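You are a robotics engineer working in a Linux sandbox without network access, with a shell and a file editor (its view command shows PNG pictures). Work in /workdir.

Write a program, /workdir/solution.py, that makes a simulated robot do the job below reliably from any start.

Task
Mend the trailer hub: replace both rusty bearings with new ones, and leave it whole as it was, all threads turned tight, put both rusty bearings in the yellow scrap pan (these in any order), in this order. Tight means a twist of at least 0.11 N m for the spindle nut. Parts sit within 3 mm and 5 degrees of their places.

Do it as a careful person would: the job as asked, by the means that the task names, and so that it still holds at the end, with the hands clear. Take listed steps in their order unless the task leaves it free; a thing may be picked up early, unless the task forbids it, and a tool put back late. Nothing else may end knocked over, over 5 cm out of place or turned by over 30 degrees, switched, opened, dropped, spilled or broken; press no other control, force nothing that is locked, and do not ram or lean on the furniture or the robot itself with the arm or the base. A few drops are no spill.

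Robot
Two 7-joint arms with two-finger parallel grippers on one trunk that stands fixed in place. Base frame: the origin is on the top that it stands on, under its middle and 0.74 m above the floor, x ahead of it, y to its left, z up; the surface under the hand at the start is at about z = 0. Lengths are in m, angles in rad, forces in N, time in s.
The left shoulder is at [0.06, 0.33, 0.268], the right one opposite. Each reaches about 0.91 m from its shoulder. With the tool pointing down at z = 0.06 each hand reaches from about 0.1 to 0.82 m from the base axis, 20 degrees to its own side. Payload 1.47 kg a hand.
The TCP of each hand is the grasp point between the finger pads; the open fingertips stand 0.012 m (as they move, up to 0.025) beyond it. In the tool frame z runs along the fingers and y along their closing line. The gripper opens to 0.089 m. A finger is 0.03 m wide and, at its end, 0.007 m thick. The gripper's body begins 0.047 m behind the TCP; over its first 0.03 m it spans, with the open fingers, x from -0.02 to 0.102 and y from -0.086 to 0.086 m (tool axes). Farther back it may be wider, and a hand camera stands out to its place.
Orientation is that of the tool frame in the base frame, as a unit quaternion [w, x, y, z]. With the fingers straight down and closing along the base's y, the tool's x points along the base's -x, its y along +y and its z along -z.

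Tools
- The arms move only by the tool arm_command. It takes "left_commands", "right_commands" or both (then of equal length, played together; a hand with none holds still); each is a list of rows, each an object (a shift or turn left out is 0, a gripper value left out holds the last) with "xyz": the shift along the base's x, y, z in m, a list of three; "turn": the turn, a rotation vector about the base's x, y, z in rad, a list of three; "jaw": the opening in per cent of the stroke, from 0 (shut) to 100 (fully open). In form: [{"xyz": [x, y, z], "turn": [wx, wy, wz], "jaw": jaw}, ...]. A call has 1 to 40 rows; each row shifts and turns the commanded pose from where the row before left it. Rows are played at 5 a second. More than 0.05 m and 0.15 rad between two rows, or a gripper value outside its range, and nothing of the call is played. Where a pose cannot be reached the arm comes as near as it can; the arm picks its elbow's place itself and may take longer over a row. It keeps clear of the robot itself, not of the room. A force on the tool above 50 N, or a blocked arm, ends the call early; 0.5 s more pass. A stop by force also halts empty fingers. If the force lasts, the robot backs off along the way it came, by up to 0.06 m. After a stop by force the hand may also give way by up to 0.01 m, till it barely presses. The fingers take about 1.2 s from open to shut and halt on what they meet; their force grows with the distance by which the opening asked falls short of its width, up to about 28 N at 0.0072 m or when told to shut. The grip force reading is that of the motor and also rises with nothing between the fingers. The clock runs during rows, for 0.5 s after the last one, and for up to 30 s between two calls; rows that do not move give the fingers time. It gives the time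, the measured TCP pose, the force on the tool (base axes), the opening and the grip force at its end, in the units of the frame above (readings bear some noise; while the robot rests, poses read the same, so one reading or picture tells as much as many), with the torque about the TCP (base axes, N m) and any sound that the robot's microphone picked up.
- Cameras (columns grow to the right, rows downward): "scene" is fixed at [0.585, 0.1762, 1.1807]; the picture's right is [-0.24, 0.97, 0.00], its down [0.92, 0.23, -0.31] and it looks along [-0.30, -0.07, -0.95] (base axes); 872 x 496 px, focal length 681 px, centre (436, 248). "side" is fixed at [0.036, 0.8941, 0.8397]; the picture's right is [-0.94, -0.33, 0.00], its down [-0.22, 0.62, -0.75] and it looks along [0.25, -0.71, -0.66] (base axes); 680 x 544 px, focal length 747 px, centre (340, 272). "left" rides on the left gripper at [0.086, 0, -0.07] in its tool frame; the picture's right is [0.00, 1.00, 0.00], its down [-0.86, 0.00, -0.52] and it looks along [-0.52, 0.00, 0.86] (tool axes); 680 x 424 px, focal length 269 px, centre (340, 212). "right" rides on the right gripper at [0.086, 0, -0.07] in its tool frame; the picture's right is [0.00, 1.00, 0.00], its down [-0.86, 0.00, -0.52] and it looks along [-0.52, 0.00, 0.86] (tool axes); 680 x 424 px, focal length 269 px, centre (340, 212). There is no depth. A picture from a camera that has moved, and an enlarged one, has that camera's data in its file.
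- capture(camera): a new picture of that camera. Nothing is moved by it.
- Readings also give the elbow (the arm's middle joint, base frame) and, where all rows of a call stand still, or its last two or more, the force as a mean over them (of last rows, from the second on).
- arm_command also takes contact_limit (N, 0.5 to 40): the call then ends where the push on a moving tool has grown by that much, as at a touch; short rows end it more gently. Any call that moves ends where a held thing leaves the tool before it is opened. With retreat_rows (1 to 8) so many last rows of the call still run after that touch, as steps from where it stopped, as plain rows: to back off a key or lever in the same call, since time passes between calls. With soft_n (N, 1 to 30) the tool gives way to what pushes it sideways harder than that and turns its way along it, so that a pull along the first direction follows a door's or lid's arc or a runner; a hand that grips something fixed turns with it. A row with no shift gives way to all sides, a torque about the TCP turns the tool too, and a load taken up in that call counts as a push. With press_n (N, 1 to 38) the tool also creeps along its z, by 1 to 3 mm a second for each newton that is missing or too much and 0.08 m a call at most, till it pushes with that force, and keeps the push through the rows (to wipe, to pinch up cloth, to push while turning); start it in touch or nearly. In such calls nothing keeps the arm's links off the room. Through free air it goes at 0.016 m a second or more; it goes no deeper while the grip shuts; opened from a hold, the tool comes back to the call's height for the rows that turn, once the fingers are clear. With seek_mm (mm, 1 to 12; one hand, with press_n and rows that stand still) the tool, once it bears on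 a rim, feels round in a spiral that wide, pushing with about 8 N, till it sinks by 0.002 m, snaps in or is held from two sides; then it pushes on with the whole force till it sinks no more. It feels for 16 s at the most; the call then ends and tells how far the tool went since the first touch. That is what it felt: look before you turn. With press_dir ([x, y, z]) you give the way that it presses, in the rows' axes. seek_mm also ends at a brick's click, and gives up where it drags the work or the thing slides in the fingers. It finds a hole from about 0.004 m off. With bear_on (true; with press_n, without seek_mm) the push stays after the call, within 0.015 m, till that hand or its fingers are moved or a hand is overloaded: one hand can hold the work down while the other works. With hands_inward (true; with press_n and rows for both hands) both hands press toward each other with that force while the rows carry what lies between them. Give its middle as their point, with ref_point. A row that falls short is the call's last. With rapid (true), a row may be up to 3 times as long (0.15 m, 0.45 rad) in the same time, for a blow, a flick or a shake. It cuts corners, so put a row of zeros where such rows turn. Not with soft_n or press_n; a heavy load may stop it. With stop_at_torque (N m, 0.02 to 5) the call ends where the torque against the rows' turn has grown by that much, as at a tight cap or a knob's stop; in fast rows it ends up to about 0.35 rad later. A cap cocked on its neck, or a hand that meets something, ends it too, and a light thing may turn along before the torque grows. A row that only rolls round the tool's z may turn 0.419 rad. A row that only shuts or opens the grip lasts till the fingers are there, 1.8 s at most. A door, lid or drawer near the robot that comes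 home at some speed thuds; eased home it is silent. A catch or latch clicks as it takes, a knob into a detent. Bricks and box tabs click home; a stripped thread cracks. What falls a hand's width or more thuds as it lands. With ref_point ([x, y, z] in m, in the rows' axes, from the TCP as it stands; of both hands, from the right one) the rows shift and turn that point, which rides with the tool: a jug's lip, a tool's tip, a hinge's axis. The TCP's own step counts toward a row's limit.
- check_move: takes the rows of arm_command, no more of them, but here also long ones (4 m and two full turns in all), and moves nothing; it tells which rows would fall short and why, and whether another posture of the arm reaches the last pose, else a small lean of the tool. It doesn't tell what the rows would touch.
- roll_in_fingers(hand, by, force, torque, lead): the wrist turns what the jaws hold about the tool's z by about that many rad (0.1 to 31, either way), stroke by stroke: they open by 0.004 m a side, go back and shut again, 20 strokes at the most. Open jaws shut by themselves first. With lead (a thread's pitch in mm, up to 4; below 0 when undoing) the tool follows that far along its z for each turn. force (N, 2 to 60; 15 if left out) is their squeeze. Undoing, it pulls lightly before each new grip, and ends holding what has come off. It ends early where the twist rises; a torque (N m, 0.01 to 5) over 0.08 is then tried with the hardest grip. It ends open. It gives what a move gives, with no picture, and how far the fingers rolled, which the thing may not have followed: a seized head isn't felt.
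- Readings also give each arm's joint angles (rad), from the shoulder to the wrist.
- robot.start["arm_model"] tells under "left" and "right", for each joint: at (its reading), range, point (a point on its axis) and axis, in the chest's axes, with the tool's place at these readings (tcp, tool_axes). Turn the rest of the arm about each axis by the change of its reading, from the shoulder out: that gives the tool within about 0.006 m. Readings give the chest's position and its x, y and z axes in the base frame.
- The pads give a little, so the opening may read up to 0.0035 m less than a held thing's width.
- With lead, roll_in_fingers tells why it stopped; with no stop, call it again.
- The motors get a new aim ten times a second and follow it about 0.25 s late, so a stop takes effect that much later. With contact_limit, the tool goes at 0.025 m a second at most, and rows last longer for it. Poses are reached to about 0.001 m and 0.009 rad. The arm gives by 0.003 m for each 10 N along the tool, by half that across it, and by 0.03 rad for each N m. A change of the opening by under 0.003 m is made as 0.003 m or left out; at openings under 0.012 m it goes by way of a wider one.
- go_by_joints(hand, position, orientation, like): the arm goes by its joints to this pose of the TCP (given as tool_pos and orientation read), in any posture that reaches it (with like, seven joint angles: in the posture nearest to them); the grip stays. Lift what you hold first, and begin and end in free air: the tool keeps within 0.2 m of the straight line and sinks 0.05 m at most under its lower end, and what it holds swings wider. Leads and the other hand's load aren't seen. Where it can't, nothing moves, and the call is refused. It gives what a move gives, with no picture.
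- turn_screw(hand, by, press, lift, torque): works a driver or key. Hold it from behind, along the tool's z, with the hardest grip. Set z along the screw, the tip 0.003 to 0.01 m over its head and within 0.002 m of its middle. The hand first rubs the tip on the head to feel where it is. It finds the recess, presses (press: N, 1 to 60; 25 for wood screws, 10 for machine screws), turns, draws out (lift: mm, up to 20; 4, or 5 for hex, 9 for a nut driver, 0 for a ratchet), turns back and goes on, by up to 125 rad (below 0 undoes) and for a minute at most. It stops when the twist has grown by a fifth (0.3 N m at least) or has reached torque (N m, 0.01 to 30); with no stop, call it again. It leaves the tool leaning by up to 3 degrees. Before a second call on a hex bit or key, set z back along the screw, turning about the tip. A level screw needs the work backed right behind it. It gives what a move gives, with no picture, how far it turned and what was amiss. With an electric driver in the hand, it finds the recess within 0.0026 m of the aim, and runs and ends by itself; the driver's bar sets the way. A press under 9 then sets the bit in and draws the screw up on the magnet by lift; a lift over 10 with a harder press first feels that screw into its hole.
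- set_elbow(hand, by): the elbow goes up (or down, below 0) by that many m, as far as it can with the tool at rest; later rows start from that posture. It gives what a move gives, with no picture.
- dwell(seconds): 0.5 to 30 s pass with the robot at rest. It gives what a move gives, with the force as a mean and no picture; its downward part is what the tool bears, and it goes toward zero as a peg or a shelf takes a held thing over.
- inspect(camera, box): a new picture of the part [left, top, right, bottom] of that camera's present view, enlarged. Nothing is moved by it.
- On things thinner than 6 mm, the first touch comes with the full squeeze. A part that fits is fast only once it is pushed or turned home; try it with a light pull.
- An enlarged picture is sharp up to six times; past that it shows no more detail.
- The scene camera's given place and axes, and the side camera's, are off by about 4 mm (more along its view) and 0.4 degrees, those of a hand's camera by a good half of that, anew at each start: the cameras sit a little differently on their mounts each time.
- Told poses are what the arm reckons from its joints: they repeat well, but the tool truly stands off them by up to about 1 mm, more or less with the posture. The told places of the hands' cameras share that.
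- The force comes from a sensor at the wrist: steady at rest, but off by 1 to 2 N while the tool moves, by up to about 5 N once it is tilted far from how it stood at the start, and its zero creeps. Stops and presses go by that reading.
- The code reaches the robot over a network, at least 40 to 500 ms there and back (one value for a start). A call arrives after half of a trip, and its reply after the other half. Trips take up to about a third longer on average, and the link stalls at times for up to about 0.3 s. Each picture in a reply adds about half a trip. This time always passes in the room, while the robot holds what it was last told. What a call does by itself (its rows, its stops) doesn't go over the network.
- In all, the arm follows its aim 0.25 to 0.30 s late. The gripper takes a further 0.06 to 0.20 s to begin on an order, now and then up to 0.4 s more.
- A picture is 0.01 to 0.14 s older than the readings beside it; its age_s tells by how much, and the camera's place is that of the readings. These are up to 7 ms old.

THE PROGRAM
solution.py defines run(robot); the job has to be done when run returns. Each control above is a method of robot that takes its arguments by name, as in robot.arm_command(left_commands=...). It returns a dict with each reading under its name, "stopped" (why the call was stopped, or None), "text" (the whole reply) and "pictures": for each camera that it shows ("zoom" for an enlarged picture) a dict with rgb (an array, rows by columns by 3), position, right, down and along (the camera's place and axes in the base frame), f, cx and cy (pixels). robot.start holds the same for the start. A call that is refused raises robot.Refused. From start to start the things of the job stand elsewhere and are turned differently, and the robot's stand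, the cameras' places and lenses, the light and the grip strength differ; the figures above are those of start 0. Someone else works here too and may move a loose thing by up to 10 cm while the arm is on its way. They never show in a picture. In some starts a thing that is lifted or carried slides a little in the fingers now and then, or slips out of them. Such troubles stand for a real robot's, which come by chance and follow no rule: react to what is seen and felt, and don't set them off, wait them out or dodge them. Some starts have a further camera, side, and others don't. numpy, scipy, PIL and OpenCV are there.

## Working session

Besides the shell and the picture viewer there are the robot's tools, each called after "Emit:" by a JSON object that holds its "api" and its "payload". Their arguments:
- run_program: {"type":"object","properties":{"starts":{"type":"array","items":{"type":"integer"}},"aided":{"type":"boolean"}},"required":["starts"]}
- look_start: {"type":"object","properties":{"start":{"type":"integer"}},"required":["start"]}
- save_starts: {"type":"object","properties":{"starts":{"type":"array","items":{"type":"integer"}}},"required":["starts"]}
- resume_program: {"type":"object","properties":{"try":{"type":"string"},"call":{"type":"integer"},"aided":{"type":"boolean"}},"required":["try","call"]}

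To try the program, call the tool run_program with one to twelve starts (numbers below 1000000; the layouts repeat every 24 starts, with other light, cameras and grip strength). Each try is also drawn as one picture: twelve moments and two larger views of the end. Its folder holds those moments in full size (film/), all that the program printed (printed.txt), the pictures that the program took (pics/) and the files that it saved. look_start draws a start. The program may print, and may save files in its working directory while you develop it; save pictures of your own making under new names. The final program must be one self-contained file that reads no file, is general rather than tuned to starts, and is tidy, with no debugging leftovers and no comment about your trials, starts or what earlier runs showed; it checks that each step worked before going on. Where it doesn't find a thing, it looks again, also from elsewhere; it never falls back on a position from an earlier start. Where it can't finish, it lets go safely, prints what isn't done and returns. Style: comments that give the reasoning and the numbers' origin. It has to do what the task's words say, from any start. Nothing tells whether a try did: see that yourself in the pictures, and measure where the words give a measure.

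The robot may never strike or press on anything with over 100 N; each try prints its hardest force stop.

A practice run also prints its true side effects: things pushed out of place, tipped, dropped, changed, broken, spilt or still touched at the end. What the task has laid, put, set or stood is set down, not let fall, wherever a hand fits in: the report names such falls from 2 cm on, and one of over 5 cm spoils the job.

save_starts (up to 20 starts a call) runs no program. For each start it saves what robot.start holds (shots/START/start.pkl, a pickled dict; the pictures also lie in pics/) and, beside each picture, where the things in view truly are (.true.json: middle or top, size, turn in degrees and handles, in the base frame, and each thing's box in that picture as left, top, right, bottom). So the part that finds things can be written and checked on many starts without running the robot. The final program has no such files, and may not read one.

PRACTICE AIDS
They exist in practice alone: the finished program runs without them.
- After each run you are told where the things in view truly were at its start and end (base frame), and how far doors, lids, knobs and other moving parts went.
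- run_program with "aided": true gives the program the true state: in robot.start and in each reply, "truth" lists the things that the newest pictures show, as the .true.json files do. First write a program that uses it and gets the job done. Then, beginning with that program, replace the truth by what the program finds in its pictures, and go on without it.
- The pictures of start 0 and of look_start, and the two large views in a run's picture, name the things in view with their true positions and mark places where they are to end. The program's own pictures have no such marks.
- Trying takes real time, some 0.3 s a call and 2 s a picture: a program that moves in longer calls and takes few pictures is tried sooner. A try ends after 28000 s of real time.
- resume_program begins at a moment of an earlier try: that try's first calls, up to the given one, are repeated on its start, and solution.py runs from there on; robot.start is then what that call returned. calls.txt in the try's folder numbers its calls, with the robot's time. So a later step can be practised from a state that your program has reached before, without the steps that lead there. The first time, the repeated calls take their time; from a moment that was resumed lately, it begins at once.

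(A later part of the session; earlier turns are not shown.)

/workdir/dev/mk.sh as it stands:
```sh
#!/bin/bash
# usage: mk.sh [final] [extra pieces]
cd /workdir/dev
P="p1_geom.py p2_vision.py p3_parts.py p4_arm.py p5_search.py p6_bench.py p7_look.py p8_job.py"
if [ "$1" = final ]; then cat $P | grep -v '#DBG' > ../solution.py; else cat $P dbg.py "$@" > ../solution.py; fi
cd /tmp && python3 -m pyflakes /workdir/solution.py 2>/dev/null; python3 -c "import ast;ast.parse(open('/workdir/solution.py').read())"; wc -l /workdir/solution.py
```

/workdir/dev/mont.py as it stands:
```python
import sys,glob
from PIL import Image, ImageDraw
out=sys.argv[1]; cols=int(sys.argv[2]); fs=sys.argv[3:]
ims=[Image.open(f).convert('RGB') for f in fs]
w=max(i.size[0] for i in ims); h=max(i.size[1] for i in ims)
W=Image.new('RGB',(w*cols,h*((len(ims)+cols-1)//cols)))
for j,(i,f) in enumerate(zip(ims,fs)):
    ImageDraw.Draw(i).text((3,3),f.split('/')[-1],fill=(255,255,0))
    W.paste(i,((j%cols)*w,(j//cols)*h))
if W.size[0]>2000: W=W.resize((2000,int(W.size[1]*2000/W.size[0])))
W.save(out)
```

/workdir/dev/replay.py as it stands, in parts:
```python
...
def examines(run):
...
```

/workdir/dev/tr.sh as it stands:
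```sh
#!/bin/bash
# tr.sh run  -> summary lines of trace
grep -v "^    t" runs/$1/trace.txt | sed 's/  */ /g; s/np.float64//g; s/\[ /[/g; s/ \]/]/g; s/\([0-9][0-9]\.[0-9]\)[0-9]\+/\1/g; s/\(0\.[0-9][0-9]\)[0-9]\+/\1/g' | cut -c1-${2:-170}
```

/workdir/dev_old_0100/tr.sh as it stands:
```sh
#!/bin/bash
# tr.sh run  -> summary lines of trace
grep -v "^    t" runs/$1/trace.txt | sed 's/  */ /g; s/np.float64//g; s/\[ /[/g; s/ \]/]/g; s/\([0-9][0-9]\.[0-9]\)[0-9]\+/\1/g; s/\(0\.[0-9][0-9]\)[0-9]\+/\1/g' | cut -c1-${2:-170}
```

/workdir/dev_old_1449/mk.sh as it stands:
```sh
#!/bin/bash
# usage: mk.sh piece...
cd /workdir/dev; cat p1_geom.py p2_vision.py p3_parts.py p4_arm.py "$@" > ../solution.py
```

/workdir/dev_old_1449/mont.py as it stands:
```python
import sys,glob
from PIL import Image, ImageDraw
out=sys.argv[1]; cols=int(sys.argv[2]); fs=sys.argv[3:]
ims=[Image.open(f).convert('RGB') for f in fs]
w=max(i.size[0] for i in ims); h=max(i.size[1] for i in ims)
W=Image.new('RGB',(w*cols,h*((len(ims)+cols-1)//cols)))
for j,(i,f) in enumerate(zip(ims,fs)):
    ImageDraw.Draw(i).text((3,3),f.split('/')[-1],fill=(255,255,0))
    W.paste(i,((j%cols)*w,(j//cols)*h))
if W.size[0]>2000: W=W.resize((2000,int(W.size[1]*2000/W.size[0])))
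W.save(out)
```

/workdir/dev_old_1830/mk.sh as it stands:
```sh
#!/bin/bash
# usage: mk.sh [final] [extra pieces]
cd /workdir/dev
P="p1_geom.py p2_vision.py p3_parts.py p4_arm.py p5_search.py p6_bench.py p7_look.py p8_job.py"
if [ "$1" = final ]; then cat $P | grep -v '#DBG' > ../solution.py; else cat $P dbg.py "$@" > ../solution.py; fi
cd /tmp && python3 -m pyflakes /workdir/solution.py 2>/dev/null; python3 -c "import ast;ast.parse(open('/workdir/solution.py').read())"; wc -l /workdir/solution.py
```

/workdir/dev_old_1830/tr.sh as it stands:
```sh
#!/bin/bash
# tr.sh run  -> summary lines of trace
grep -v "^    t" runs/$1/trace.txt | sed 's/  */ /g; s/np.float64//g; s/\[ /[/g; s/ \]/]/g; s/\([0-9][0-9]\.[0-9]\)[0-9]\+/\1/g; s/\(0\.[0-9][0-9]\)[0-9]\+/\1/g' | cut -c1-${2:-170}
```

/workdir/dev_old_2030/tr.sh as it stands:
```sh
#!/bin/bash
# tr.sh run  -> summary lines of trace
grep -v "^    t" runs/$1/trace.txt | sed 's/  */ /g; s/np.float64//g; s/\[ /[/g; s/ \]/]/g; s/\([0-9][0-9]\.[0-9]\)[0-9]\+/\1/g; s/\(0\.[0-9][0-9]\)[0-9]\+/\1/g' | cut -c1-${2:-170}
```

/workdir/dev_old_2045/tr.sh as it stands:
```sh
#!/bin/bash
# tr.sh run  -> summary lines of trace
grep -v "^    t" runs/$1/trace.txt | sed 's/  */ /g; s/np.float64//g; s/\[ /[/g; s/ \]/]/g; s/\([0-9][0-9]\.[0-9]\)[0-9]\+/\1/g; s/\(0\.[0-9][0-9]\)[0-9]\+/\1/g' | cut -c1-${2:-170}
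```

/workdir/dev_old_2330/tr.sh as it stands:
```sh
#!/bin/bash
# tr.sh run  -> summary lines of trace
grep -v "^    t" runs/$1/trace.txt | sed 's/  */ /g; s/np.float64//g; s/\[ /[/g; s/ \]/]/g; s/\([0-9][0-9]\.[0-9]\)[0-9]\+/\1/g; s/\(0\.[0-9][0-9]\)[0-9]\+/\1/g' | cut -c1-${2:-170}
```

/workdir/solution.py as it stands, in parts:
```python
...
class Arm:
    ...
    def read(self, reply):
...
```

```bash
cd /workdir; cat dev/p2_vision.py
```

```text
# ---------------------------------------------------------------- the hand's own shape

def tip_reach(width):
    """How far the fingertips stand beyond the TCP: they swing on 55 mm links, from 12 mm when open."""
    return np.sqrt(0.055 ** 2 - (width / 2 - 0.009) ** 2) - 0.030


def hand_boxes(width):
    """The hand as boxes (low, high) in the tool frame, measured in pictures of it; the pads come first."""
    w, t = width / 2 / MM, tip_reach(width) / MM
    knuckle = 55 + 0.72 * w
    finger = [((-15, w, t - 9), (15, w + 7, t)),
              ((-15, w, t - 42), (15, w + 13, t - 9)),
              ((-14, w + 2, t - 54), (14, w + 26, t - 42)),
              ((-14, w + 2, t - 88), (14, knuckle, t - 54))]
    boxes = [box for low, high in finger
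             for box in ((low, high), ((low[0], -high[1], low[2]), (high[0], -low[1], high[2])))]
    boxes += [((-22, -50, -85), (28, 50, -47)),       # palm
              ((-38, -50, -160), (38, 50, -85)),      # motor
              ((-56, -17, -120), (-30, 17, -82)),     # plug
              ((-45, -45, -290), (45, 45, -160)),     # wrist
              ((38, -6, -126), (80, 6, -88)),         # camera bracket
              ((74, -15, -98), (108, 15, -64))]       # camera
    return np.array(boxes) * MM


@functools.lru_cache(maxsize=32)
def hand_points(width):
    """Points over the hand's surface, at most 7 mm apart: closer than the thinnest thing around, a stud."""
    clouds = []
    for low, high in hand_boxes(width):
        lines = [np.linspace(a, b, 2 + int((b - a) / 0.007)) for a, b in zip(low, high)]
        grid = np.stack(np.meshgrid(*lines), -1).reshape(-1, 3)
        clouds.append(grid[box_distance(grid, low, high) > -1e-6])
    return np.vstack(clouds)


# The wrist joint, 0.11 m thick, lies 0.247 m behind the TCP and 0.076 m off its axis, to a side that the arm picks.
WRIST = np.vstack([ring_edge(0.076 + 0.055 * np.cos(angle), -0.247 + 0.055 * np.sin(angle), most=48)[:, :3]
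                   for angle in np.linspace(0, np.pi, 12)])


# ---------------------------------------------------------------- pictures

# The least and most hue (degrees), saturation and brightness (as a share of the picture's median).
RED = ((-25, 0.5, 0.2), (27, 1, 9))         # the cap, and rust
YELLOW = ((32, 0.55, 0.6), (60, 1, 9))      # the pan; the board's wood stays under a saturation of 0.5
DARK = ((-180, 0, 0.3), (180, 0.35, 0.72))  # the mat
PALE = ((-180, 0, 1.15), (180, 0.28, 9))    # the leaflet

TABLE = np.array([(0.0, -0.66), (0.74, 0.66)])  # the part of the top ahead of the trunk that the hands reach


def on_table(points):
    return box_distance(points[..., :2], *TABLE) <= 0


def lookup(image, uv):
    flat = uv.reshape(-1, 2).astype(np.float32)
    padded = np.resize(flat, (len(flat) // 1000 + 1, 1000, 2))
    values = cv2.remap(image, padded, None, cv2.INTER_LINEAR, borderMode=cv2.BORDER_CONSTANT)
    return values.reshape(-1, image.shape[2])[:len(flat)].reshape(*uv.shape[:-1], -1)


class Mount:
    """How a camera truly sits, as a shift and turn in its own axes, with what is still unsure of it."""

    def __init__(self, shift, tilt):
        self.error = np.zeros(6)
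        self.covariance = np.diag([shift] * 3 + [tilt] * 3) ** 2


class View:
    """One picture with its camera, and the hand that may stand in front of it."""

    def __init__(self, picture, mount, tool=None, width=None):
        self.rgb, self.f = picture["rgb"], picture["f"]
        self.centre = np.array([picture["cx"], picture["cy"]]) - 0.5
        axes = np.column_stack([picture["right"], picture["down"], picture["along"]])
        self.told = Pose(picture["position"], Rotation.from_matrix(axes).as_matrix())
        self.mount, self.tool, self.width = mount, tool, width
        self.size = np.array(self.rgb.shape[1::-1])
        self.fields = {}

    def camera(self, error=None):
        error = self.mount.error if error is None else error
        return self.told @ Pose(error[:3], turn(error[3:]))

    def project(self, points, error=None):
        local = self.camera(error).to_local(points)
        return self.centre + self.f * local[..., :2] / np.maximum(local[..., 2:], 1e-3)

    def painted(self, paint):
        """Which pixels have one of the colours RED, YELLOW, DARK or PALE."""
        hue, saturation, value = cv2.split(cv2.cvtColor(cv2.blur(self.rgb, (3, 3)), cv2.COLOR_RGB2HSV))
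        colour = np.dstack([wrap(2.0 * hue, 360), saturation / 255, value / np.median(value)])
        return np.all((colour >= paint[0]) & (colour <= paint[1]), axis=2).astype(np.uint8)

    def share_of(self, paint, points):
        """The share of the points in view that have a colour."""
        points = points[self.shows(points)]
        return lookup(self.painted(paint)[..., None], self.project(points)).mean() if len(points) else 0.0

    def patches(self, paint, z, least):
        """The middles, on the level z, of the largest patches of a colour that cover so many square metres."""
        _, _, stats, middles = cv2.connectedComponentsWithStats(cv2.erode(self.painted(paint), np.ones((3, 3))))
        found = [(area / self.pixels_per_metre(p) ** 2, p)
                 for area, p in zip(stats[1:, 4], self.on_plane(middles[1:], z)) if on_table(p)]
        return [p for area, p in sorted(found, key=lambda patch: -patch[0])[:3] if area > least]

    def on_plane(self, uv, z):
        camera = self.camera()
        rays = np.concatenate([(uv - self.centre) / self.f, np.ones_like(uv[..., :1])], -1) @ camera.R.T
        return camera.p + rays * (z - camera.p[2]) / np.minimum(rays[..., 2:], -1e-3)

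    def pixels_per_metre(self, point):
        return self.f / max(self.camera().to_local(point)[2], 0.02)

    def box_around(self, point, size):
        """The box for an enlargement that shows so many metres from top to bottom; past six times it gains nothing."""
        half = self.size / 2 * np.clip(size * self.pixels_per_metre(point) / self.size[1], 1 / 6, 1)
        middle = np.clip(self.project(point), half, self.size - half)
        return [int(round(v)) for v in (*(middle - half), *(middle + half))]

    def shows(self, points):
        """Whether points lie in the picture and not behind the hand's own fingers."""
        uv = self.project(points)
        seen = np.all((uv > 3) & (uv < self.size - 4), axis=-1)
        if self.tool is not None:
            eye = self.tool.to_local(self.camera().p)
            rays = self.tool.to_local(points) - eye + 1e-9
            for low, high in hand_boxes(self.width)[:9]:
                a, b = (low - eye) / rays, (high - eye) / rays
                enter = np.minimum(a, b).max(axis=-1)
                seen &= ~((enter < np.maximum(a, b).min(axis=-1)) & (enter > 0) & (enter < 0.97))
        return seen

    def thin_edges(self):
        """Edges one pixel wide, as their direction at twice its angle, so that light and dark sides count alike."""
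        image = cv2.GaussianBlur(np.log(self.rgb.astype(np.float32) + 30), (0, 0), 1.2)
        gx, gy = cv2.Scharr(image, -1, 1, 0) / 32, cv2.Scharr(image, -1, 0, 1) / 32
        field = np.dstack([(gx * gx - gy * gy).sum(2), 2 * (gx * gy).sum(2)])
        power = np.linalg.norm(field, axis=2, keepdims=True)
        angle = np.arctan2(field[..., 1], field[..., 0]) / 2
        across = np.dstack([np.cos(angle), np.sin(angle)])
        grid = np.dstack(np.meshgrid(*map(np.arange, self.size)))
        ridge = (power >= lookup(power, grid + across)) & (power > lookup(power, grid - across))
        # An edge counts by half where it is five times as steep as the picture's grain.
        grain = max(25 * np.percentile(power, 35), 0.008 ** 2)
        return (ridge * field / (power + grain)).astype(np.float32)

    def covered(self, bodies, margin):
        """Which pixels show one of the (shape, pose) bodies, or lie within so many pixels of one."""
        mask = np.zeros(self.rgb.shape[:2], np.uint8)
        for shape, pose in bodies:
            surface = pose.to_world(shape.surface)
            u, v = self.project(surface[self.shows(surface)]).round().astype(int).T
            mask[v, u] = 1
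        return cv2.dilate(mask, np.ones((2 * int(margin) + 1,) * 2)) > 0

    def cornered(self, points, radius, known):
        """How much the edges around each point run in different directions, apart from those of known bodies."""
        field, scale = self.edge_field(1).copy(), self.pixels_per_metre(points.mean(axis=0))
        field[self.covered(known, 3 * MM * scale)] = 0
        window = (int(2.2 * radius * scale),) * 2
        mixed = cv2.blur(np.linalg.norm(field, axis=2), window) - np.linalg.norm(cv2.blur(field, window), axis=2)
        return lookup(mixed[..., None], self.project(points))[:, 0]

    def edge_field(self, blur):
        """The thin edges spread by so many pixels, scaled so that a clear straight edge peaks near 1."""
        blur = round(max(blur, 0.7), 1)
        if not self.fields:
            self.fields[0] = self.thin_edges()
        if blur not in self.fields:
            self.fields[blur] = cv2.GaussianBlur(self.fields[0], (0, 0), blur) * np.float32(blur * 2.5)
        return self.fields[blur]

    def normals(self, edges):
        """Unit normals in the picture of edge points given as rows of point and tangent."""
        along = unit(self.project(edges[:, :3] + 1e-4 * edges[:, 3:]) - self.project(edges[:, :3]))
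        return np.c_[-along[:, 1], along[:, 0]]

    def response(self, uv, normals, blur):
        doubled = np.c_[normals[:, 0] ** 2 - normals[:, 1] ** 2, 2 * normals[:, 0] * normals[:, 1]]
        found = lookup(self.edge_field(blur), uv)
        return found[..., 0] * np.float32(doubled[:, 0]) + found[..., 1] * np.float32(doubled[:, 1])


RAY_STEPS = np.cumsum(np.minimum(0.4 * 1.12 ** np.arange(60), 3.0)) * MM


def unhidden(points, eye, bodies):
    """Whether the lines from points to the eye pass all (shape, pose) bodies."""
    rays = points[:, None] + RAY_STEPS[:, None] * unit(eye - points)[:, None]
    free = np.ones(len(points), bool)
    for shape, pose in bodies:
        free[free] = shape.distance(pose.to_local(rays[free])).min(axis=1) > -0.25 * MM
    return free


def thinned(rows, most):
    return rows[np.linspace(0, len(rows) - 1, min(len(rows), most)).round().astype(int)]


def seen_edges(view, shape, pose, others=(), most=1200):
    """The edge points of a shape, in its own frame, that a view should show."""
    eye = view.camera().p
    edges = thinned(shape.edges(pose.to_local(eye)), most)
    edges = edges[view.shows(pose.to_world(edges[:, :3]))]
    return edges[unhidden(pose.to_world(edges[:, :3]), eye, [(shape, pose), *others])]


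def agreement(found, normals):
    """The mean response of an outline in the direction where it is weakest, so that no straight edge passes for it."""
    angles = np.arange(4) * np.pi / 4
    weights = (normals @ [np.cos(angles), np.sin(angles)]) ** 4 + 1e-3
    return (np.clip(found, -0.3, 1) @ np.float32(weights / weights.sum(axis=0))).min(axis=-1)


def match(views, shape, pose, others=(), slack=0.25 * MM):
    """The share of a shape's visible outline that lies on edges, in the view where it is least."""
    shares = []
    for view in views:
        edges = placed(seen_edges(view, shape, pose, others), pose)
        if len(edges) > 25:
            blur, normals = max(slack * view.pixels_per_metre(pose.p), 1.0), view.normals(edges)
            shares.append(agreement(view.response(view.project(edges[:, :3]), normals, blur), normals))
    return float(min(shares, default=0.0))


def shows_through(view, body, shape, pose):
    """The share of the edges of a shape that show although a body should hide them."""
    edges = placed(seen_edges(view, shape, pose), pose)
    edges = edges[~unhidden(edges[:, :3], view.camera().p, [body])]
    blur = max(0.3 * MM * view.pixels_per_metre(pose.p), 1.0)
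    return np.clip(view.response(view.project(edges[:, :3]), view.normals(edges), blur), -0.3, 1).mean()


def fit(views, shape, pose, spread, others=(), windows=(1.5, 0.8, 0.4, 0.2), axes=np.eye(3), calibrate=False):
    """Pull a shape's outline onto the pictures' edges, in ever narrower windows (mm).

    spread: how far the pose may be off, as three shifts and three turns, along and about the axes.
    With calibrate, the mount of the views' camera is refined along with the pose.
    """
    mount = views[0].mount
    size = 12 if calibrate else 6
    prior = np.zeros((12, 12))
    for block in (slice(0, 3), slice(3, 6)):
        prior[block, block] = axes @ np.diag(1 / np.maximum(spread[block], 1e-5) ** 2) @ axes.T
    prior[6:, 6:] = np.linalg.inv(mount.covariance)
    prior, state = prior[:size, :size], np.zeros(size)
    stiffness = prior

    def pixels(view, edges, x):
        error = mount.error + x[6:] if calibrate else None
        return view.project(pose.moved(x[:3], x[3:6]).to_world(edges[:, :3]), error)

    for window in windows:
        now = pose.moved(state[:3], state[3:6])
        tracks = []
        for view in views:
            edges = seen_edges(view, shape, now, others)
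            if len(edges):
                normals, uv = view.normals(placed(edges, now)), pixels(view, edges, state)
                slopes = np.column_stack([((pixels(view, edges, state + 1e-5 * e) - uv) * normals).sum(1) / 1e-5
                                          for e in np.eye(size)])
                tracks.append((view, edges, normals, slopes, max(window * MM * view.pixels_per_metre(now.p), 0.8)))
        for _ in range(6):
            stiffness, pull = prior.copy(), -prior @ state
            for view, edges, normals, slopes, reach in tracks:
                offsets = np.arange(-3 * reach, 3 * reach + 0.01, min(reach / 2, 1.0))[:, None]
                found = view.response(pixels(view, edges, state) + offsets[..., None] * normals, normals, 0.7)
                found = np.maximum(found, 0) ** 2 * np.exp(-0.5 * (offsets / reach) ** 2) * (offsets[1] - offsets[0])
                total = found.sum(0) + 1e-9
                # Neighbouring points share their errors, so each counts as if it were off by 3 pixels.
                weight = total / (total + 0.3) / 3.0 ** 2
                stiffness += slopes.T @ (slopes * weight[:, None])
                pull += slopes.T @ (weight * (found * offsets).sum(0) / total)
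            state += 1.4 * np.linalg.solve(stiffness, pull)
    if calibrate:
        mount.error = mount.error + state[6:]
        mount.covariance = np.linalg.inv(stiffness)[6:, 6:]
    return pose.moved(state[:3], state[3:6])


def scan(view, shape, pose, shifts, slack, others=()):
    """How well the outline of a shape matches at each of many shifts from a pose."""
    edges = placed(thinned(seen_edges(view, shape, pose, others, 320), 120), pose)
    if len(edges) < 20:
        return np.zeros(len(shifts))
    camera = view.camera()
    x, y, z = np.float32(camera.to_local(edges[:, :3]).T)[:, None] + np.float32(shifts @ camera.R).T[..., None]
    uv = np.dstack([x, y]) * (view.f / np.maximum(z, 1e-3))[..., None] + np.float32(view.centre)
    normals = view.normals(edges)
    return agreement(view.response(uv, normals, slack * view.pixels_per_metre(pose.p)), normals)


def square_grid(reach, step):
    line = np.arange(-round(reach / step), round(reach / step) + 1) * step
    return np.array(list(itertools.product(line, line, [0.0])))


def best_shift(views, shape, pose, reach, others=(), slack=0.6 * MM):
    """The pose, shifted in the level to where its outline matches best."""
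    shifts = square_grid(reach, 1 * MM)
    scores = sum(scan(view, shape, pose, shifts, slack, others) for view in views)
    return pose.moved(shifts[np.argmax(scores)])
```

```bash
cd /workdir; for r in runs/*_start{4,28,52,76}; do echo $r $(grep -m2 'TRUTH new blue' $r/trace.txt 2>/dev/null| sed 's/ *TRUTH new blue bearing//') ; done 2>/dev/null | tail -8; echo; dev/tr.sh 037_start88 170 | grep -v -e SIGHT -e REVIEW | awk '/taking the hub body off/{f=1} f' | head -40
```

```text
runs/003_start4
runs/015_start4
runs/023_start28
runs/026_start28 (0.324, -0.109, 0.026) 103.0 0 (0.159, -0.278, 0.018) 17.0 36
runs/027_start28 (0.324, -0.109, 0.026) 103.0 0 (0.159, -0.278, 0.018) 17.0 36
runs/032_start52 (0.324, -0.109, 0.026) 103.0 0 (0.159, -0.278, 0.018) 17.0 36
runs/034_start76 (0.324, -0.109, 0.026) 103.0 0 (0.16, -0.278, 0.018) 17.0 36
runs/035_start76 (0.324, -0.109, 0.026) 103.0 0 (0.16, -0.278, 0.018) 17.0 36

STEP taking the hub body off
STAND [240.7 249.0] 0.58 [('hub body', (100.0), -0.01, 0.79)]
ON SPINDLE? hub body 0.79 0.02 100.0
 CHOSE left [0.24 0.24 0.11] yaw 3.14 tilt 0.0 cost 0.67
TROUBLE there is no room to put the hub body down
 TRUTH brass spacer (0.24, 0.24, 0.10) -90.0 0
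 TRUTH hub body (0.24, 0.24, 0.19) -90.0 0
TROUBLE there is no room to put the hub body down
 TRUTH hub body (0.24, 0.24, 0.18) -90.0 0
TROUBLE there is no room to put the hub body down
TROUBLE there is no room to put the hub body down
TROUBLE there is no room to put the hub body down
TROUBLE there is no room to put the hub body down
TROUBLE there is no room to put the hub body down
TROUBLE there is no room to put the hub body down
```

```bash
cd /workdir; dev/tr.sh 037_start103 170 | grep -v -e SIGHT -e REVIEW -e check | awk '/fitting the spacer/{f=1} f' | head -48; echo; dev/tr.sh 037_start104 170 | grep -v -e SIGHT -e REVIEW | awk '/fitting the new inner/{f=1} f' | head -30
```

```text
STEP fitting the spacer
STAND [239.9 250.3] 0.55 [('new inner bearing', (76.0), 0.79, 0.79)]
 ABSENT spacer 0.25 0.63
 CHOSE left [0.21 -0.07 0.05] yaw 1.57 tilt 0.0 cost 0.01
CONFIRM spacer [218. -76.2 38.0] [-0.27 0.04 0.18] 0.88
 CHOSE left [0.22 -0.08 0.04] yaw 2.09 tilt 0.29 cost 0.69
CONFIRM spacer [217.3 -76.9 34.0] [-1.48 4.972 0.02] 0.23
TROUBLE the spacer is not where it was
 TRUTH brass spacer (0.21, -0.07, 0.03) -63.0 17
ON SPINDLE? spacer 0.27 0.67 102.0
STAND [240.1 250.1] 0.54 [('new inner bearing', (76.0), 0.79, 0.83)]
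 CHOSE left [0.21 -0.08 0.11] yaw 2.09 tilt 0.0 cost 0.0
 CHOSE left [0.21 -0.08 0.11] yaw 0.52 tilt 0.0 cost 0.2
EXAMINED spacer [218.8 -81.9 34.] [218.9 -77.5 37.9] tilt 0.29 score 0.85 rust 0.08
 CHOSE left [0.21 -0.07 0.05] yaw 1.5 tilt 0.0 cost 0.02
CONFIRM spacer [218.7 -77.5 37.9] [-0.17 -0.03 0.00] 0.86
 CHOSE left [0.22 -0.08 0.04] yaw 2.03 tilt 0.29 cost 0.69
CONFIRM spacer [218.7 -76.2 33.9] [-0.68 5.383 -0.05] 0.25
TROUBLE the spacer is not where it was
 TRUTH brass spacer (0.22, -0.07, 0.03) -37.0 17
 TRUTH thrust washer (0.21, -0.1, 0.02) 54.0 180
ON SPINDLE? spacer 0.29 0.61 102.0
STAND [240.2 250.2] 0.52 [('new inner bearing', (76.0), 0.79, 0.81)]
 CHOSE left [0.21 -0.08 0.11] yaw 2.09 tilt 0.0 cost 0.0
 CHOSE left [0.21 -0.08 0.11] yaw 0.52 tilt 0.0 cost 0.2
EXAMINED spacer [219.4 -81.6 34.] [219.5 -77.2 37.6] tilt 0.29 score 0.86 rust 0.06
 CHOSE left [0.22 -0.07 0.05] yaw 1.48 tilt 0.0 cost 0.02
CONFIRM spacer [219.2 -77.3 37.6] [-0.28 -0.15 0.01] 0.88
 CHOSE left [0.22 -0.08 0.04] yaw 2.0 tilt 0.3 cost 0.69
CONFIRM spacer [218.7 -77.1 33.9] [-0.40 4.628 -0.02] 0.27
TROUBLE the spacer is not where it was
 TRUTH brass spacer (0.22, -0.07, 0.03) -12.0 17
ON SPINDLE? spacer 0.29 0.55 102.0
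STAND [240.1 249.9] 0.55 [('new inner bearing', (76.0), 0.79, 0.82)]
 CHOSE left [0.21 -0.08 0.11] yaw 2.09 tilt 0.0 cost 0.0
 CHOSE left [0.21 -0.08 0.11] yaw 0.52 tilt 0.0 cost 0.2
EXAMINED spacer [219.1 -81.7 34.] [219.5 -77.7 37.8] tilt 0.29 score 0.87 rust 0.08
 CHOSE left [0.22 -0.07 0.05] yaw 1.47 tilt 0.0 cost 0.02
CONFIRM spacer [219.4 -77.9 37.7] [-0.15 -0.21 -0.11] 0.86
 CHOSE left [0.22 -0.08 0.04] yaw 2.0 tilt 0.3 cost 0.69
CONFIRM spacer [217.8 -76.8 33.9] [-0.97 4.872 -0.08] 0.27
TROUBLE the spacer is not where it was
 TRUTH brass spacer (0.21, -0.07, 0.03) 10.0 17
ON SPINDLE? spacer 0.3 0.62 102.0
STAND [240.0 250.1] 0.52 [('new inner bearing', (76.0), 0.79, 0.81)]
 CHOSE left [0.21 -0.08 0.11] yaw 2.09 tilt 0.0 cost 0.0
 CHOSE left [0.21 -0.08 0.11] yaw 0.52 tilt 0.0 cost 0.2
EXAMINED spacer [218.7 -81.7 34.] [218.7 -78.1 37.8] tilt 0.29 score 0.84 rust 0.08

STEP fitting the new inner bearing
 ELBOW left [0.28 -0.17 0.08] [0.17 0.22 0.52] [0.60 0.37 0.48 2.203 1.497 0.37 -2.208]
STAND [239.5 251.4] 0.41 []
 ABSENT new inner bearing 0.17 0.54
 CHOSE left [0.19 -0.04 0.04] yaw 2.58 tilt 0.78 cost 0.88
CONFIRM new inner bearing [199.5 -48.7 25.9] [-1.578 2.264 -0.09] 0.95
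 CHOSE left [0.23 0.24 0.19] yaw -2.14 tilt 0.78 cost 1.23
DROP new inner bearing [224.2 145.5 132.4]
TROUBLE dropped on purpose
 TRUTH new blue bearing (0.35, 0.20, 0.03) -118.0 90
 TRUTH brass spacer (0.36, 0.23, 0.03) -90.0 0
 ELBOW left [0.38 0.59 0.4] [0.02 0.37 0.56] [0.23 -0.27 -0.78 1.737 -0.19 1.595 -0.53]
ON SPINDLE? new inner bearing 0.16 0.49 76.0
STAND [239.5 251.2] 0.42 []
 CHOSE left [0.22 0.14 0.10] yaw 2.09 tilt 0.0 cost 0.01
 CHOSE left [0.22 0.14 0.11] yaw -2.62 tilt 0.0 cost 0.36
EXAMINED new inner bearing [224.2 145.5 24.] [211.9 147.3 38.6] tilt 0.91 score 0.1 rust 0.0
 NEWCOMERS [[359.5 196.6 25.]
 [272.8 184.5 25.]
 [151.2 564.9 25.]
 [201.3 192.4 25.]
 [206.9 153.6 25.]
 [147.2 324.2 25.]
 [55.1 631.4 25.]
 [4.107 434.2 25.]
 [62.7 44.5 25.]
 [8.756 -287.0 25.]]
 CHOSE left [0.20 0.15 0.10] yaw 2.09 tilt 0.0 cost 0.5
 CHOSE left [0.20 0.15 0.11] yaw -2.62 tilt 0.0 cost 0.35
EXAMINED new inner bearing [206.9 153.6 25.] [209.8 148.2 38.4] tilt 0.93 score 0.05 rust 0.0
```

```bash
cd /workdir; grep -n -B1 -A12 'EXAMINED new outer bearing \[ *155.7' runs/037_start100/trace.txt | grep '^[0-9]*-    t' | head -2 | cut -c1-80; echo '_TMAX[0]=620' > dev/e16.py; dev/mk.sh e16.py; dev/tr.sh 037_start103 170 | grep -e washer -e TROUBLE | head -32; cat dev/replay.py
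```

```text
119-    t311/632 r n1 d[-0.7  0.4 -1.9] w0.00  [8] -> [ 223.8 -319.1  102.7] hd2
125-    t332/664 r n30 d[ 91.7 492.6 156.1] w-0.52   -> [316.1 172.4 258.9] hd2.
2063 /workdir/solution.py
 TRUTH thrust washer (0.23, 0.25, 0.14) -90.0 0
TROUBLE dropped on purpose
 TRUTH thrust washer (0.24, 0.25, 0.14) -90.0 0
STAND [240.3 250.6] 0.43 [('washer', (140.0), 1.29, 0.73)]
STEP taking the washer off
STAND [240.5 250.6] 0.42 [('washer', (140.0), 1.29, 0.71)]
ON SPINDLE? washer 0.79 0.07 140.0
DROP washer [246.6 157.0 136.3]
TROUBLE dropped on purpose
 TRUTH thrust washer (0.24, 0.18, 0.03) 37.0 180
ON SPINDLE? washer 0.39 0.49 140.0
EXAMINED washer [246.6 157.0 18.] [245.4 184.5 28.8] tilt 0.00 score 0.72 rust 0.0
CONFIRM washer [245.5 185.0 29.2] [0.09 0.5 0.36] 0.79
TROUBLE the washer does not come to stand where it should
 TRUTH thrust washer (0.21, -0.08, 0.03) 33.0 131
DROP washer [218.1 -82.1 73.9]
TROUBLE dropped on purpose
 TRUTH thrust washer (0.21, -0.09, 0.02) 53.0 180
TROUBLE the spacer is not where it was
TROUBLE dropped on purpose
TROUBLE the spacer is not where it was
TROUBLE the spacer is not where it was
 TRUTH thrust washer (0.21, -0.1, 0.02) 54.0 180
TROUBLE the spacer is not where it was
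TROUBLE the spacer is not where it was
TROUBLE the spacer is not where it was
TROUBLE the spacer is not where it was
 TRUTH thrust washer (0.21, -0.1, 0.02) 55.0 180
TROUBLE the spacer is not where it was
TROUBLE the spacer is not where it was
 TRUTH thrust washer (0.21, -0.10, 0.02) 56.0 180
# offline: rebuild the two views before each EXAMINED line of a run
import re,os,subprocess
def nums(s): return np.array([float(x) for x in s.replace(',',' ').split()])
CAM=Pose([0.086,0,-0.07],np.column_stack([[0,1,0],unit(np.array([-0.8572,0,-0.5149])),unit(np.array([-0.5149,0,0.8572]))]))
def pics_of(run):
    ts=[float(l.split()[1]) for l in open(f'/workdir/runs/{run}/calls.txt') if l.split()[3] in('inspect','capture')]
    fs=sorted([f for f in os.listdir(f'/workdir/runs/{run}/pics') if f.endswith('png') and not f.startswith('000')],key=lambda f:int(f.split('_')[0]))
    return [(t,f'/workdir/runs/{run}/pics/'+f) for t,f in zip(ts,fs)]
def examines(run):
    P=pics_of(run); mounts={}; out=[]; moves=[]; bodies={}; truth={}
    for l in open(f'/workdir/runs/{run}/trace.txt'):
        m=re.match(r'CALIBRATED (\w+) \[(.*?)\] (\S+) \[(.*?)\]',l)
        if m:
            M=Mount(.0025,.005); M.error=nums(m[4])/1000; mounts[m[1][0]]=M
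            p=nums(m[2])/1000; p[2]=0
            if m[1]=='right': bodies[BOARD]=level_pose(p,0)
            else: bodies[PLATE]=Pose(p); bodies[SPINDLE]=Pose(p)
        m=re.match(r'HOLD dust cap \[(.*?)\]',l)
        if m and 'cap' not in bodies: 
            M=Mount(.0025,.005); M.error=mounts['l'].error.copy(); M.error[0]-=nums(m[1])[1]/1000; mounts['l']=M; bodies['cap']=None
        m=re.match(r'    t(\d+)/\d+ (\w) .* w([\d.]+) j',l)
        if m: moves.append((int(m[1]),m[2],float(m[3])/1000))
        m=re.match(r'\s+TRUTH (.*) \(([^)]*)\) (\S+) (\S+)',l)
        if m: truth.setdefault(m[1],[]).append((nums(m[2]),float(m[4]) if m[4]!='None' else 0))
        m=re.match(r'EXAMINED (.*?) \[(.*?)\] \[(.*?)\] tilt (\S+) score (\S+)',l)
        if m:
            fs=[(t,f) for t,f in P if t<=moves[-1][0]+1.9 and f.endswith('zoom.png') and json.load(open(f[:-4]+'.json'))['position'][2]<0.6][-2:]
            views=[]
            for t,f in fs:
                mv=[x for x in moves if x[0]<=t+0.5][-1]; pic=loadpic(f); v=View(pic,mounts[mv[1]])
                v.tool=v.told@CAM.inverse(); v.width=mv[2]; views.append(v)
            name=m[1]; key={'spacer':'brass spacer','washer':'thrust washer'}.get(name,name)
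            if 'bearing' in name: key='rusty bearing' if 'rusty' in name else 'new blue bearing'
            pt=nums(m[2])/1000; T=[t for t in truth.get(key,[])[-(6 if 'bearing' in name else 1):]]
            T=min(T[::-1],key=lambda t:np.linalg.norm(t[0]-pt)) if T else (np.zeros(3),0)
            out.append(dict(run=run,name=name,point=pt,old=(nums(m[3])/1000,float(m[4]),float(m[5])),views=views,truth=T,others=[(k,v) for k,v in bodies.items() if k!='cap'],files=[f for _,f in fs]))
    return out
PARTS={p.name:p for k in('rusty','new') for p in hub_parts(k)}
```

Emit:
{"api": "run_program", "payload": {"starts": [100], "aided": true}}

```text
start 100: the program ran to its end; ended at 626 s after 223 calls; force stops 0; side effects: none; picture: runs/038_start100/film.png
truly, at the start (base frame, m): new blue bearing middle [0.324, -0.109, 0.026], turned 103.0 degrees; new blue bearing middle [0.159, -0.278, 0.018], turned 17.0 degrees; hub body middle [0.24, 0.25, 0.1], turned -90.0 degrees; dust cap middle [0.24, 0.25, 0.144], turned -90.0 degrees; yellow scrap pan inside top [0.54, -0.27, 0.004], turned -90.0 degrees; axle stand middle [0.24, 0.25, 0.085], turned -90.0 degrees; hub leaflet middle [0.514, 0.078, 0.133], turned -88.0 degrees; hub board middle [0.28, 0.0, 0.009], turned -90.0 degrees; yellow scrap pan middle [0.54, -0.27, 0.014], turned -90.0 degrees
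truly, at the end (base frame, m): new blue bearing middle [0.324, -0.109, 0.026], turned 103.0 degrees; new blue bearing middle [0.159, -0.278, 0.018], turned 17.0 degrees; hub body middle [0.24, 0.25, 0.1], turned -90.0 degrees; dust cap middle [0.24, 0.25, 0.144], turned -90.0 degrees; yellow scrap pan inside top [0.54, -0.27, 0.004], turned -90.0 degrees
Giving up: time.
Not done: finding the new outer bearing; noting how the table looks; taking the dust cap off; taking the spindle nut off; taking the washer off; taking the rusty outer bearing off; taking the hub body off; taking the spacer off; taking the rusty inner bearing off; fitting the new inner bearing; fitting the spacer; fitting the hub body; fitting the new outer bearing; fitting the washer; fitting the spindle nut; fitting the dust cap; putting the rusty inner bearing in the pan; putting the rusty outer bearing in the pan; a last look at the pan, with the hands drawn back
```

```bash
cd /workdir; dev/tr.sh 037_start103 170 | grep -v -e SIGHT | awk '/does not come to stand/{f=1} f' | head -14; cat > /tmp/t30.py <<'EOF'
import os,time,pickle; os.chdir('/tmp')
exec(open('/workdir/solution.py').read()); exec(open('/workdir/dev/tools.py').read()); exec(open('/workdir/dev/replay.py').read())
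E=[e for e in examines('038_start100') if np.linalg.norm(e['point'][:2]-[0.159,-0.278])<0.045]
for e in E: print(e['point'],e['old'],e['files'])
os.system('python3 /workdir/dev/mont.py /tmp/m.png 2 '+' '.join(f for e in E[:2] for f in e['files']))
EOF
python3 /tmp/t30.py; cat dev/tools.py | head -40
```

```text
TROUBLE the washer does not come to stand where it should
 TRUTH brass spacer (0.24, 0.25, 0.10) -90.0 0
 TRUTH thrust washer (0.21, -0.08, 0.03) 33.0 131
 TRUTH rusty bearing (0.25, -0.02, 0.02) -90.0 0
 CHOSE left [0.31 -0.07 0.04] yaw 1.57 tilt 0.0 cost 1.1
DROP washer [218.1 -82.1 73.9]
TROUBLE dropped on purpose
 TRUTH thrust washer (0.21, -0.09, 0.02) 53.0 180
REVIEW new inner bearing [0. -9. 0.] 0.87
REVIEW new outer bearing [1. -8. 0.] 0.82
REVIEW dust cap [-2. -7. 0.] 0.83
REVIEW spindle nut [-1. -8. 0.] 0.59
REVIEW rusty outer bearing [-1. -7. 0.] 0.82
STEP taking the hub body off
[ 0.1569 -0.2794  0.0161] (array([ 0.1529, -0.2918,  0.0125]), 0.729, -0.11) ['/workdir/runs/038_start100/pics/111_zoom.png', '/workdir/runs/038_start100/pics/115_zoom.png']
import json,glob,sys,pickle
from PIL import Image
np.set_printoptions(precision=4, suppress=True, linewidth=170)
def loadpic(f):
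    d=json.load(open(f[:-4]+'.json')); d['rgb']=np.array(Image.open(f).convert('RGB')); return d
def draw(view,bodies,others=(),gamma=0.7,scale=1,colour=(0,255,0)):
    im=(255*(view.rgb/255.)**gamma).astype('u1')
    im=cv2.resize(im,None,fx=scale,fy=scale,interpolation=cv2.INTER_CUBIC)
    for sh,po in bodies:
        e=seen_edges(view,sh,po,list(others)+[b for b in bodies if b[0] is not sh])
        for u,v in (view.project(po.to_world(e[:,:3]))+.5)*scale-.5:
            cv2.circle(im,(int(u*16),int(v*16)),10,colour,-1,cv2.LINE_AA,4)
    return im
def sheet(ims,cols,f='pics/z.png',maxw=2000):
    h=max(i.shape[0] for i in ims); w=max(i.shape[1] for i in ims)
    W=np.zeros((h*((len(ims)+cols-1)//cols),w*cols,3),'u1')
    for j,i in enumerate(ims): W[(j//cols)*h:(j//cols)*h+i.shape[0],(j%cols)*w:(j%cols)*w+i.shape[1]]=i
    if W.shape[1]>maxw: W=cv2.resize(W,None,fx=maxw/W.shape[1],fy=maxw/W.shape[1],interpolation=cv2.INTER_AREA)
    cv2.imwrite(f,W[...,::-1])
def surveys():
    out={}
    for f in sorted(glob.glob('runs/02[34]_start*/survey.pkl')): out[int(f.split('start')[1].split('/')[0])]=f
    return out
def survey(f):
    d,T=pickle.load(open(f,'rb')); V={}
    for k,(pic,h) in d.items(): V[k]=View(pic,Mount(.004,.007),*((Pose(h[0],h[1]),h[2]) if h else ()))
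    return V,T
```

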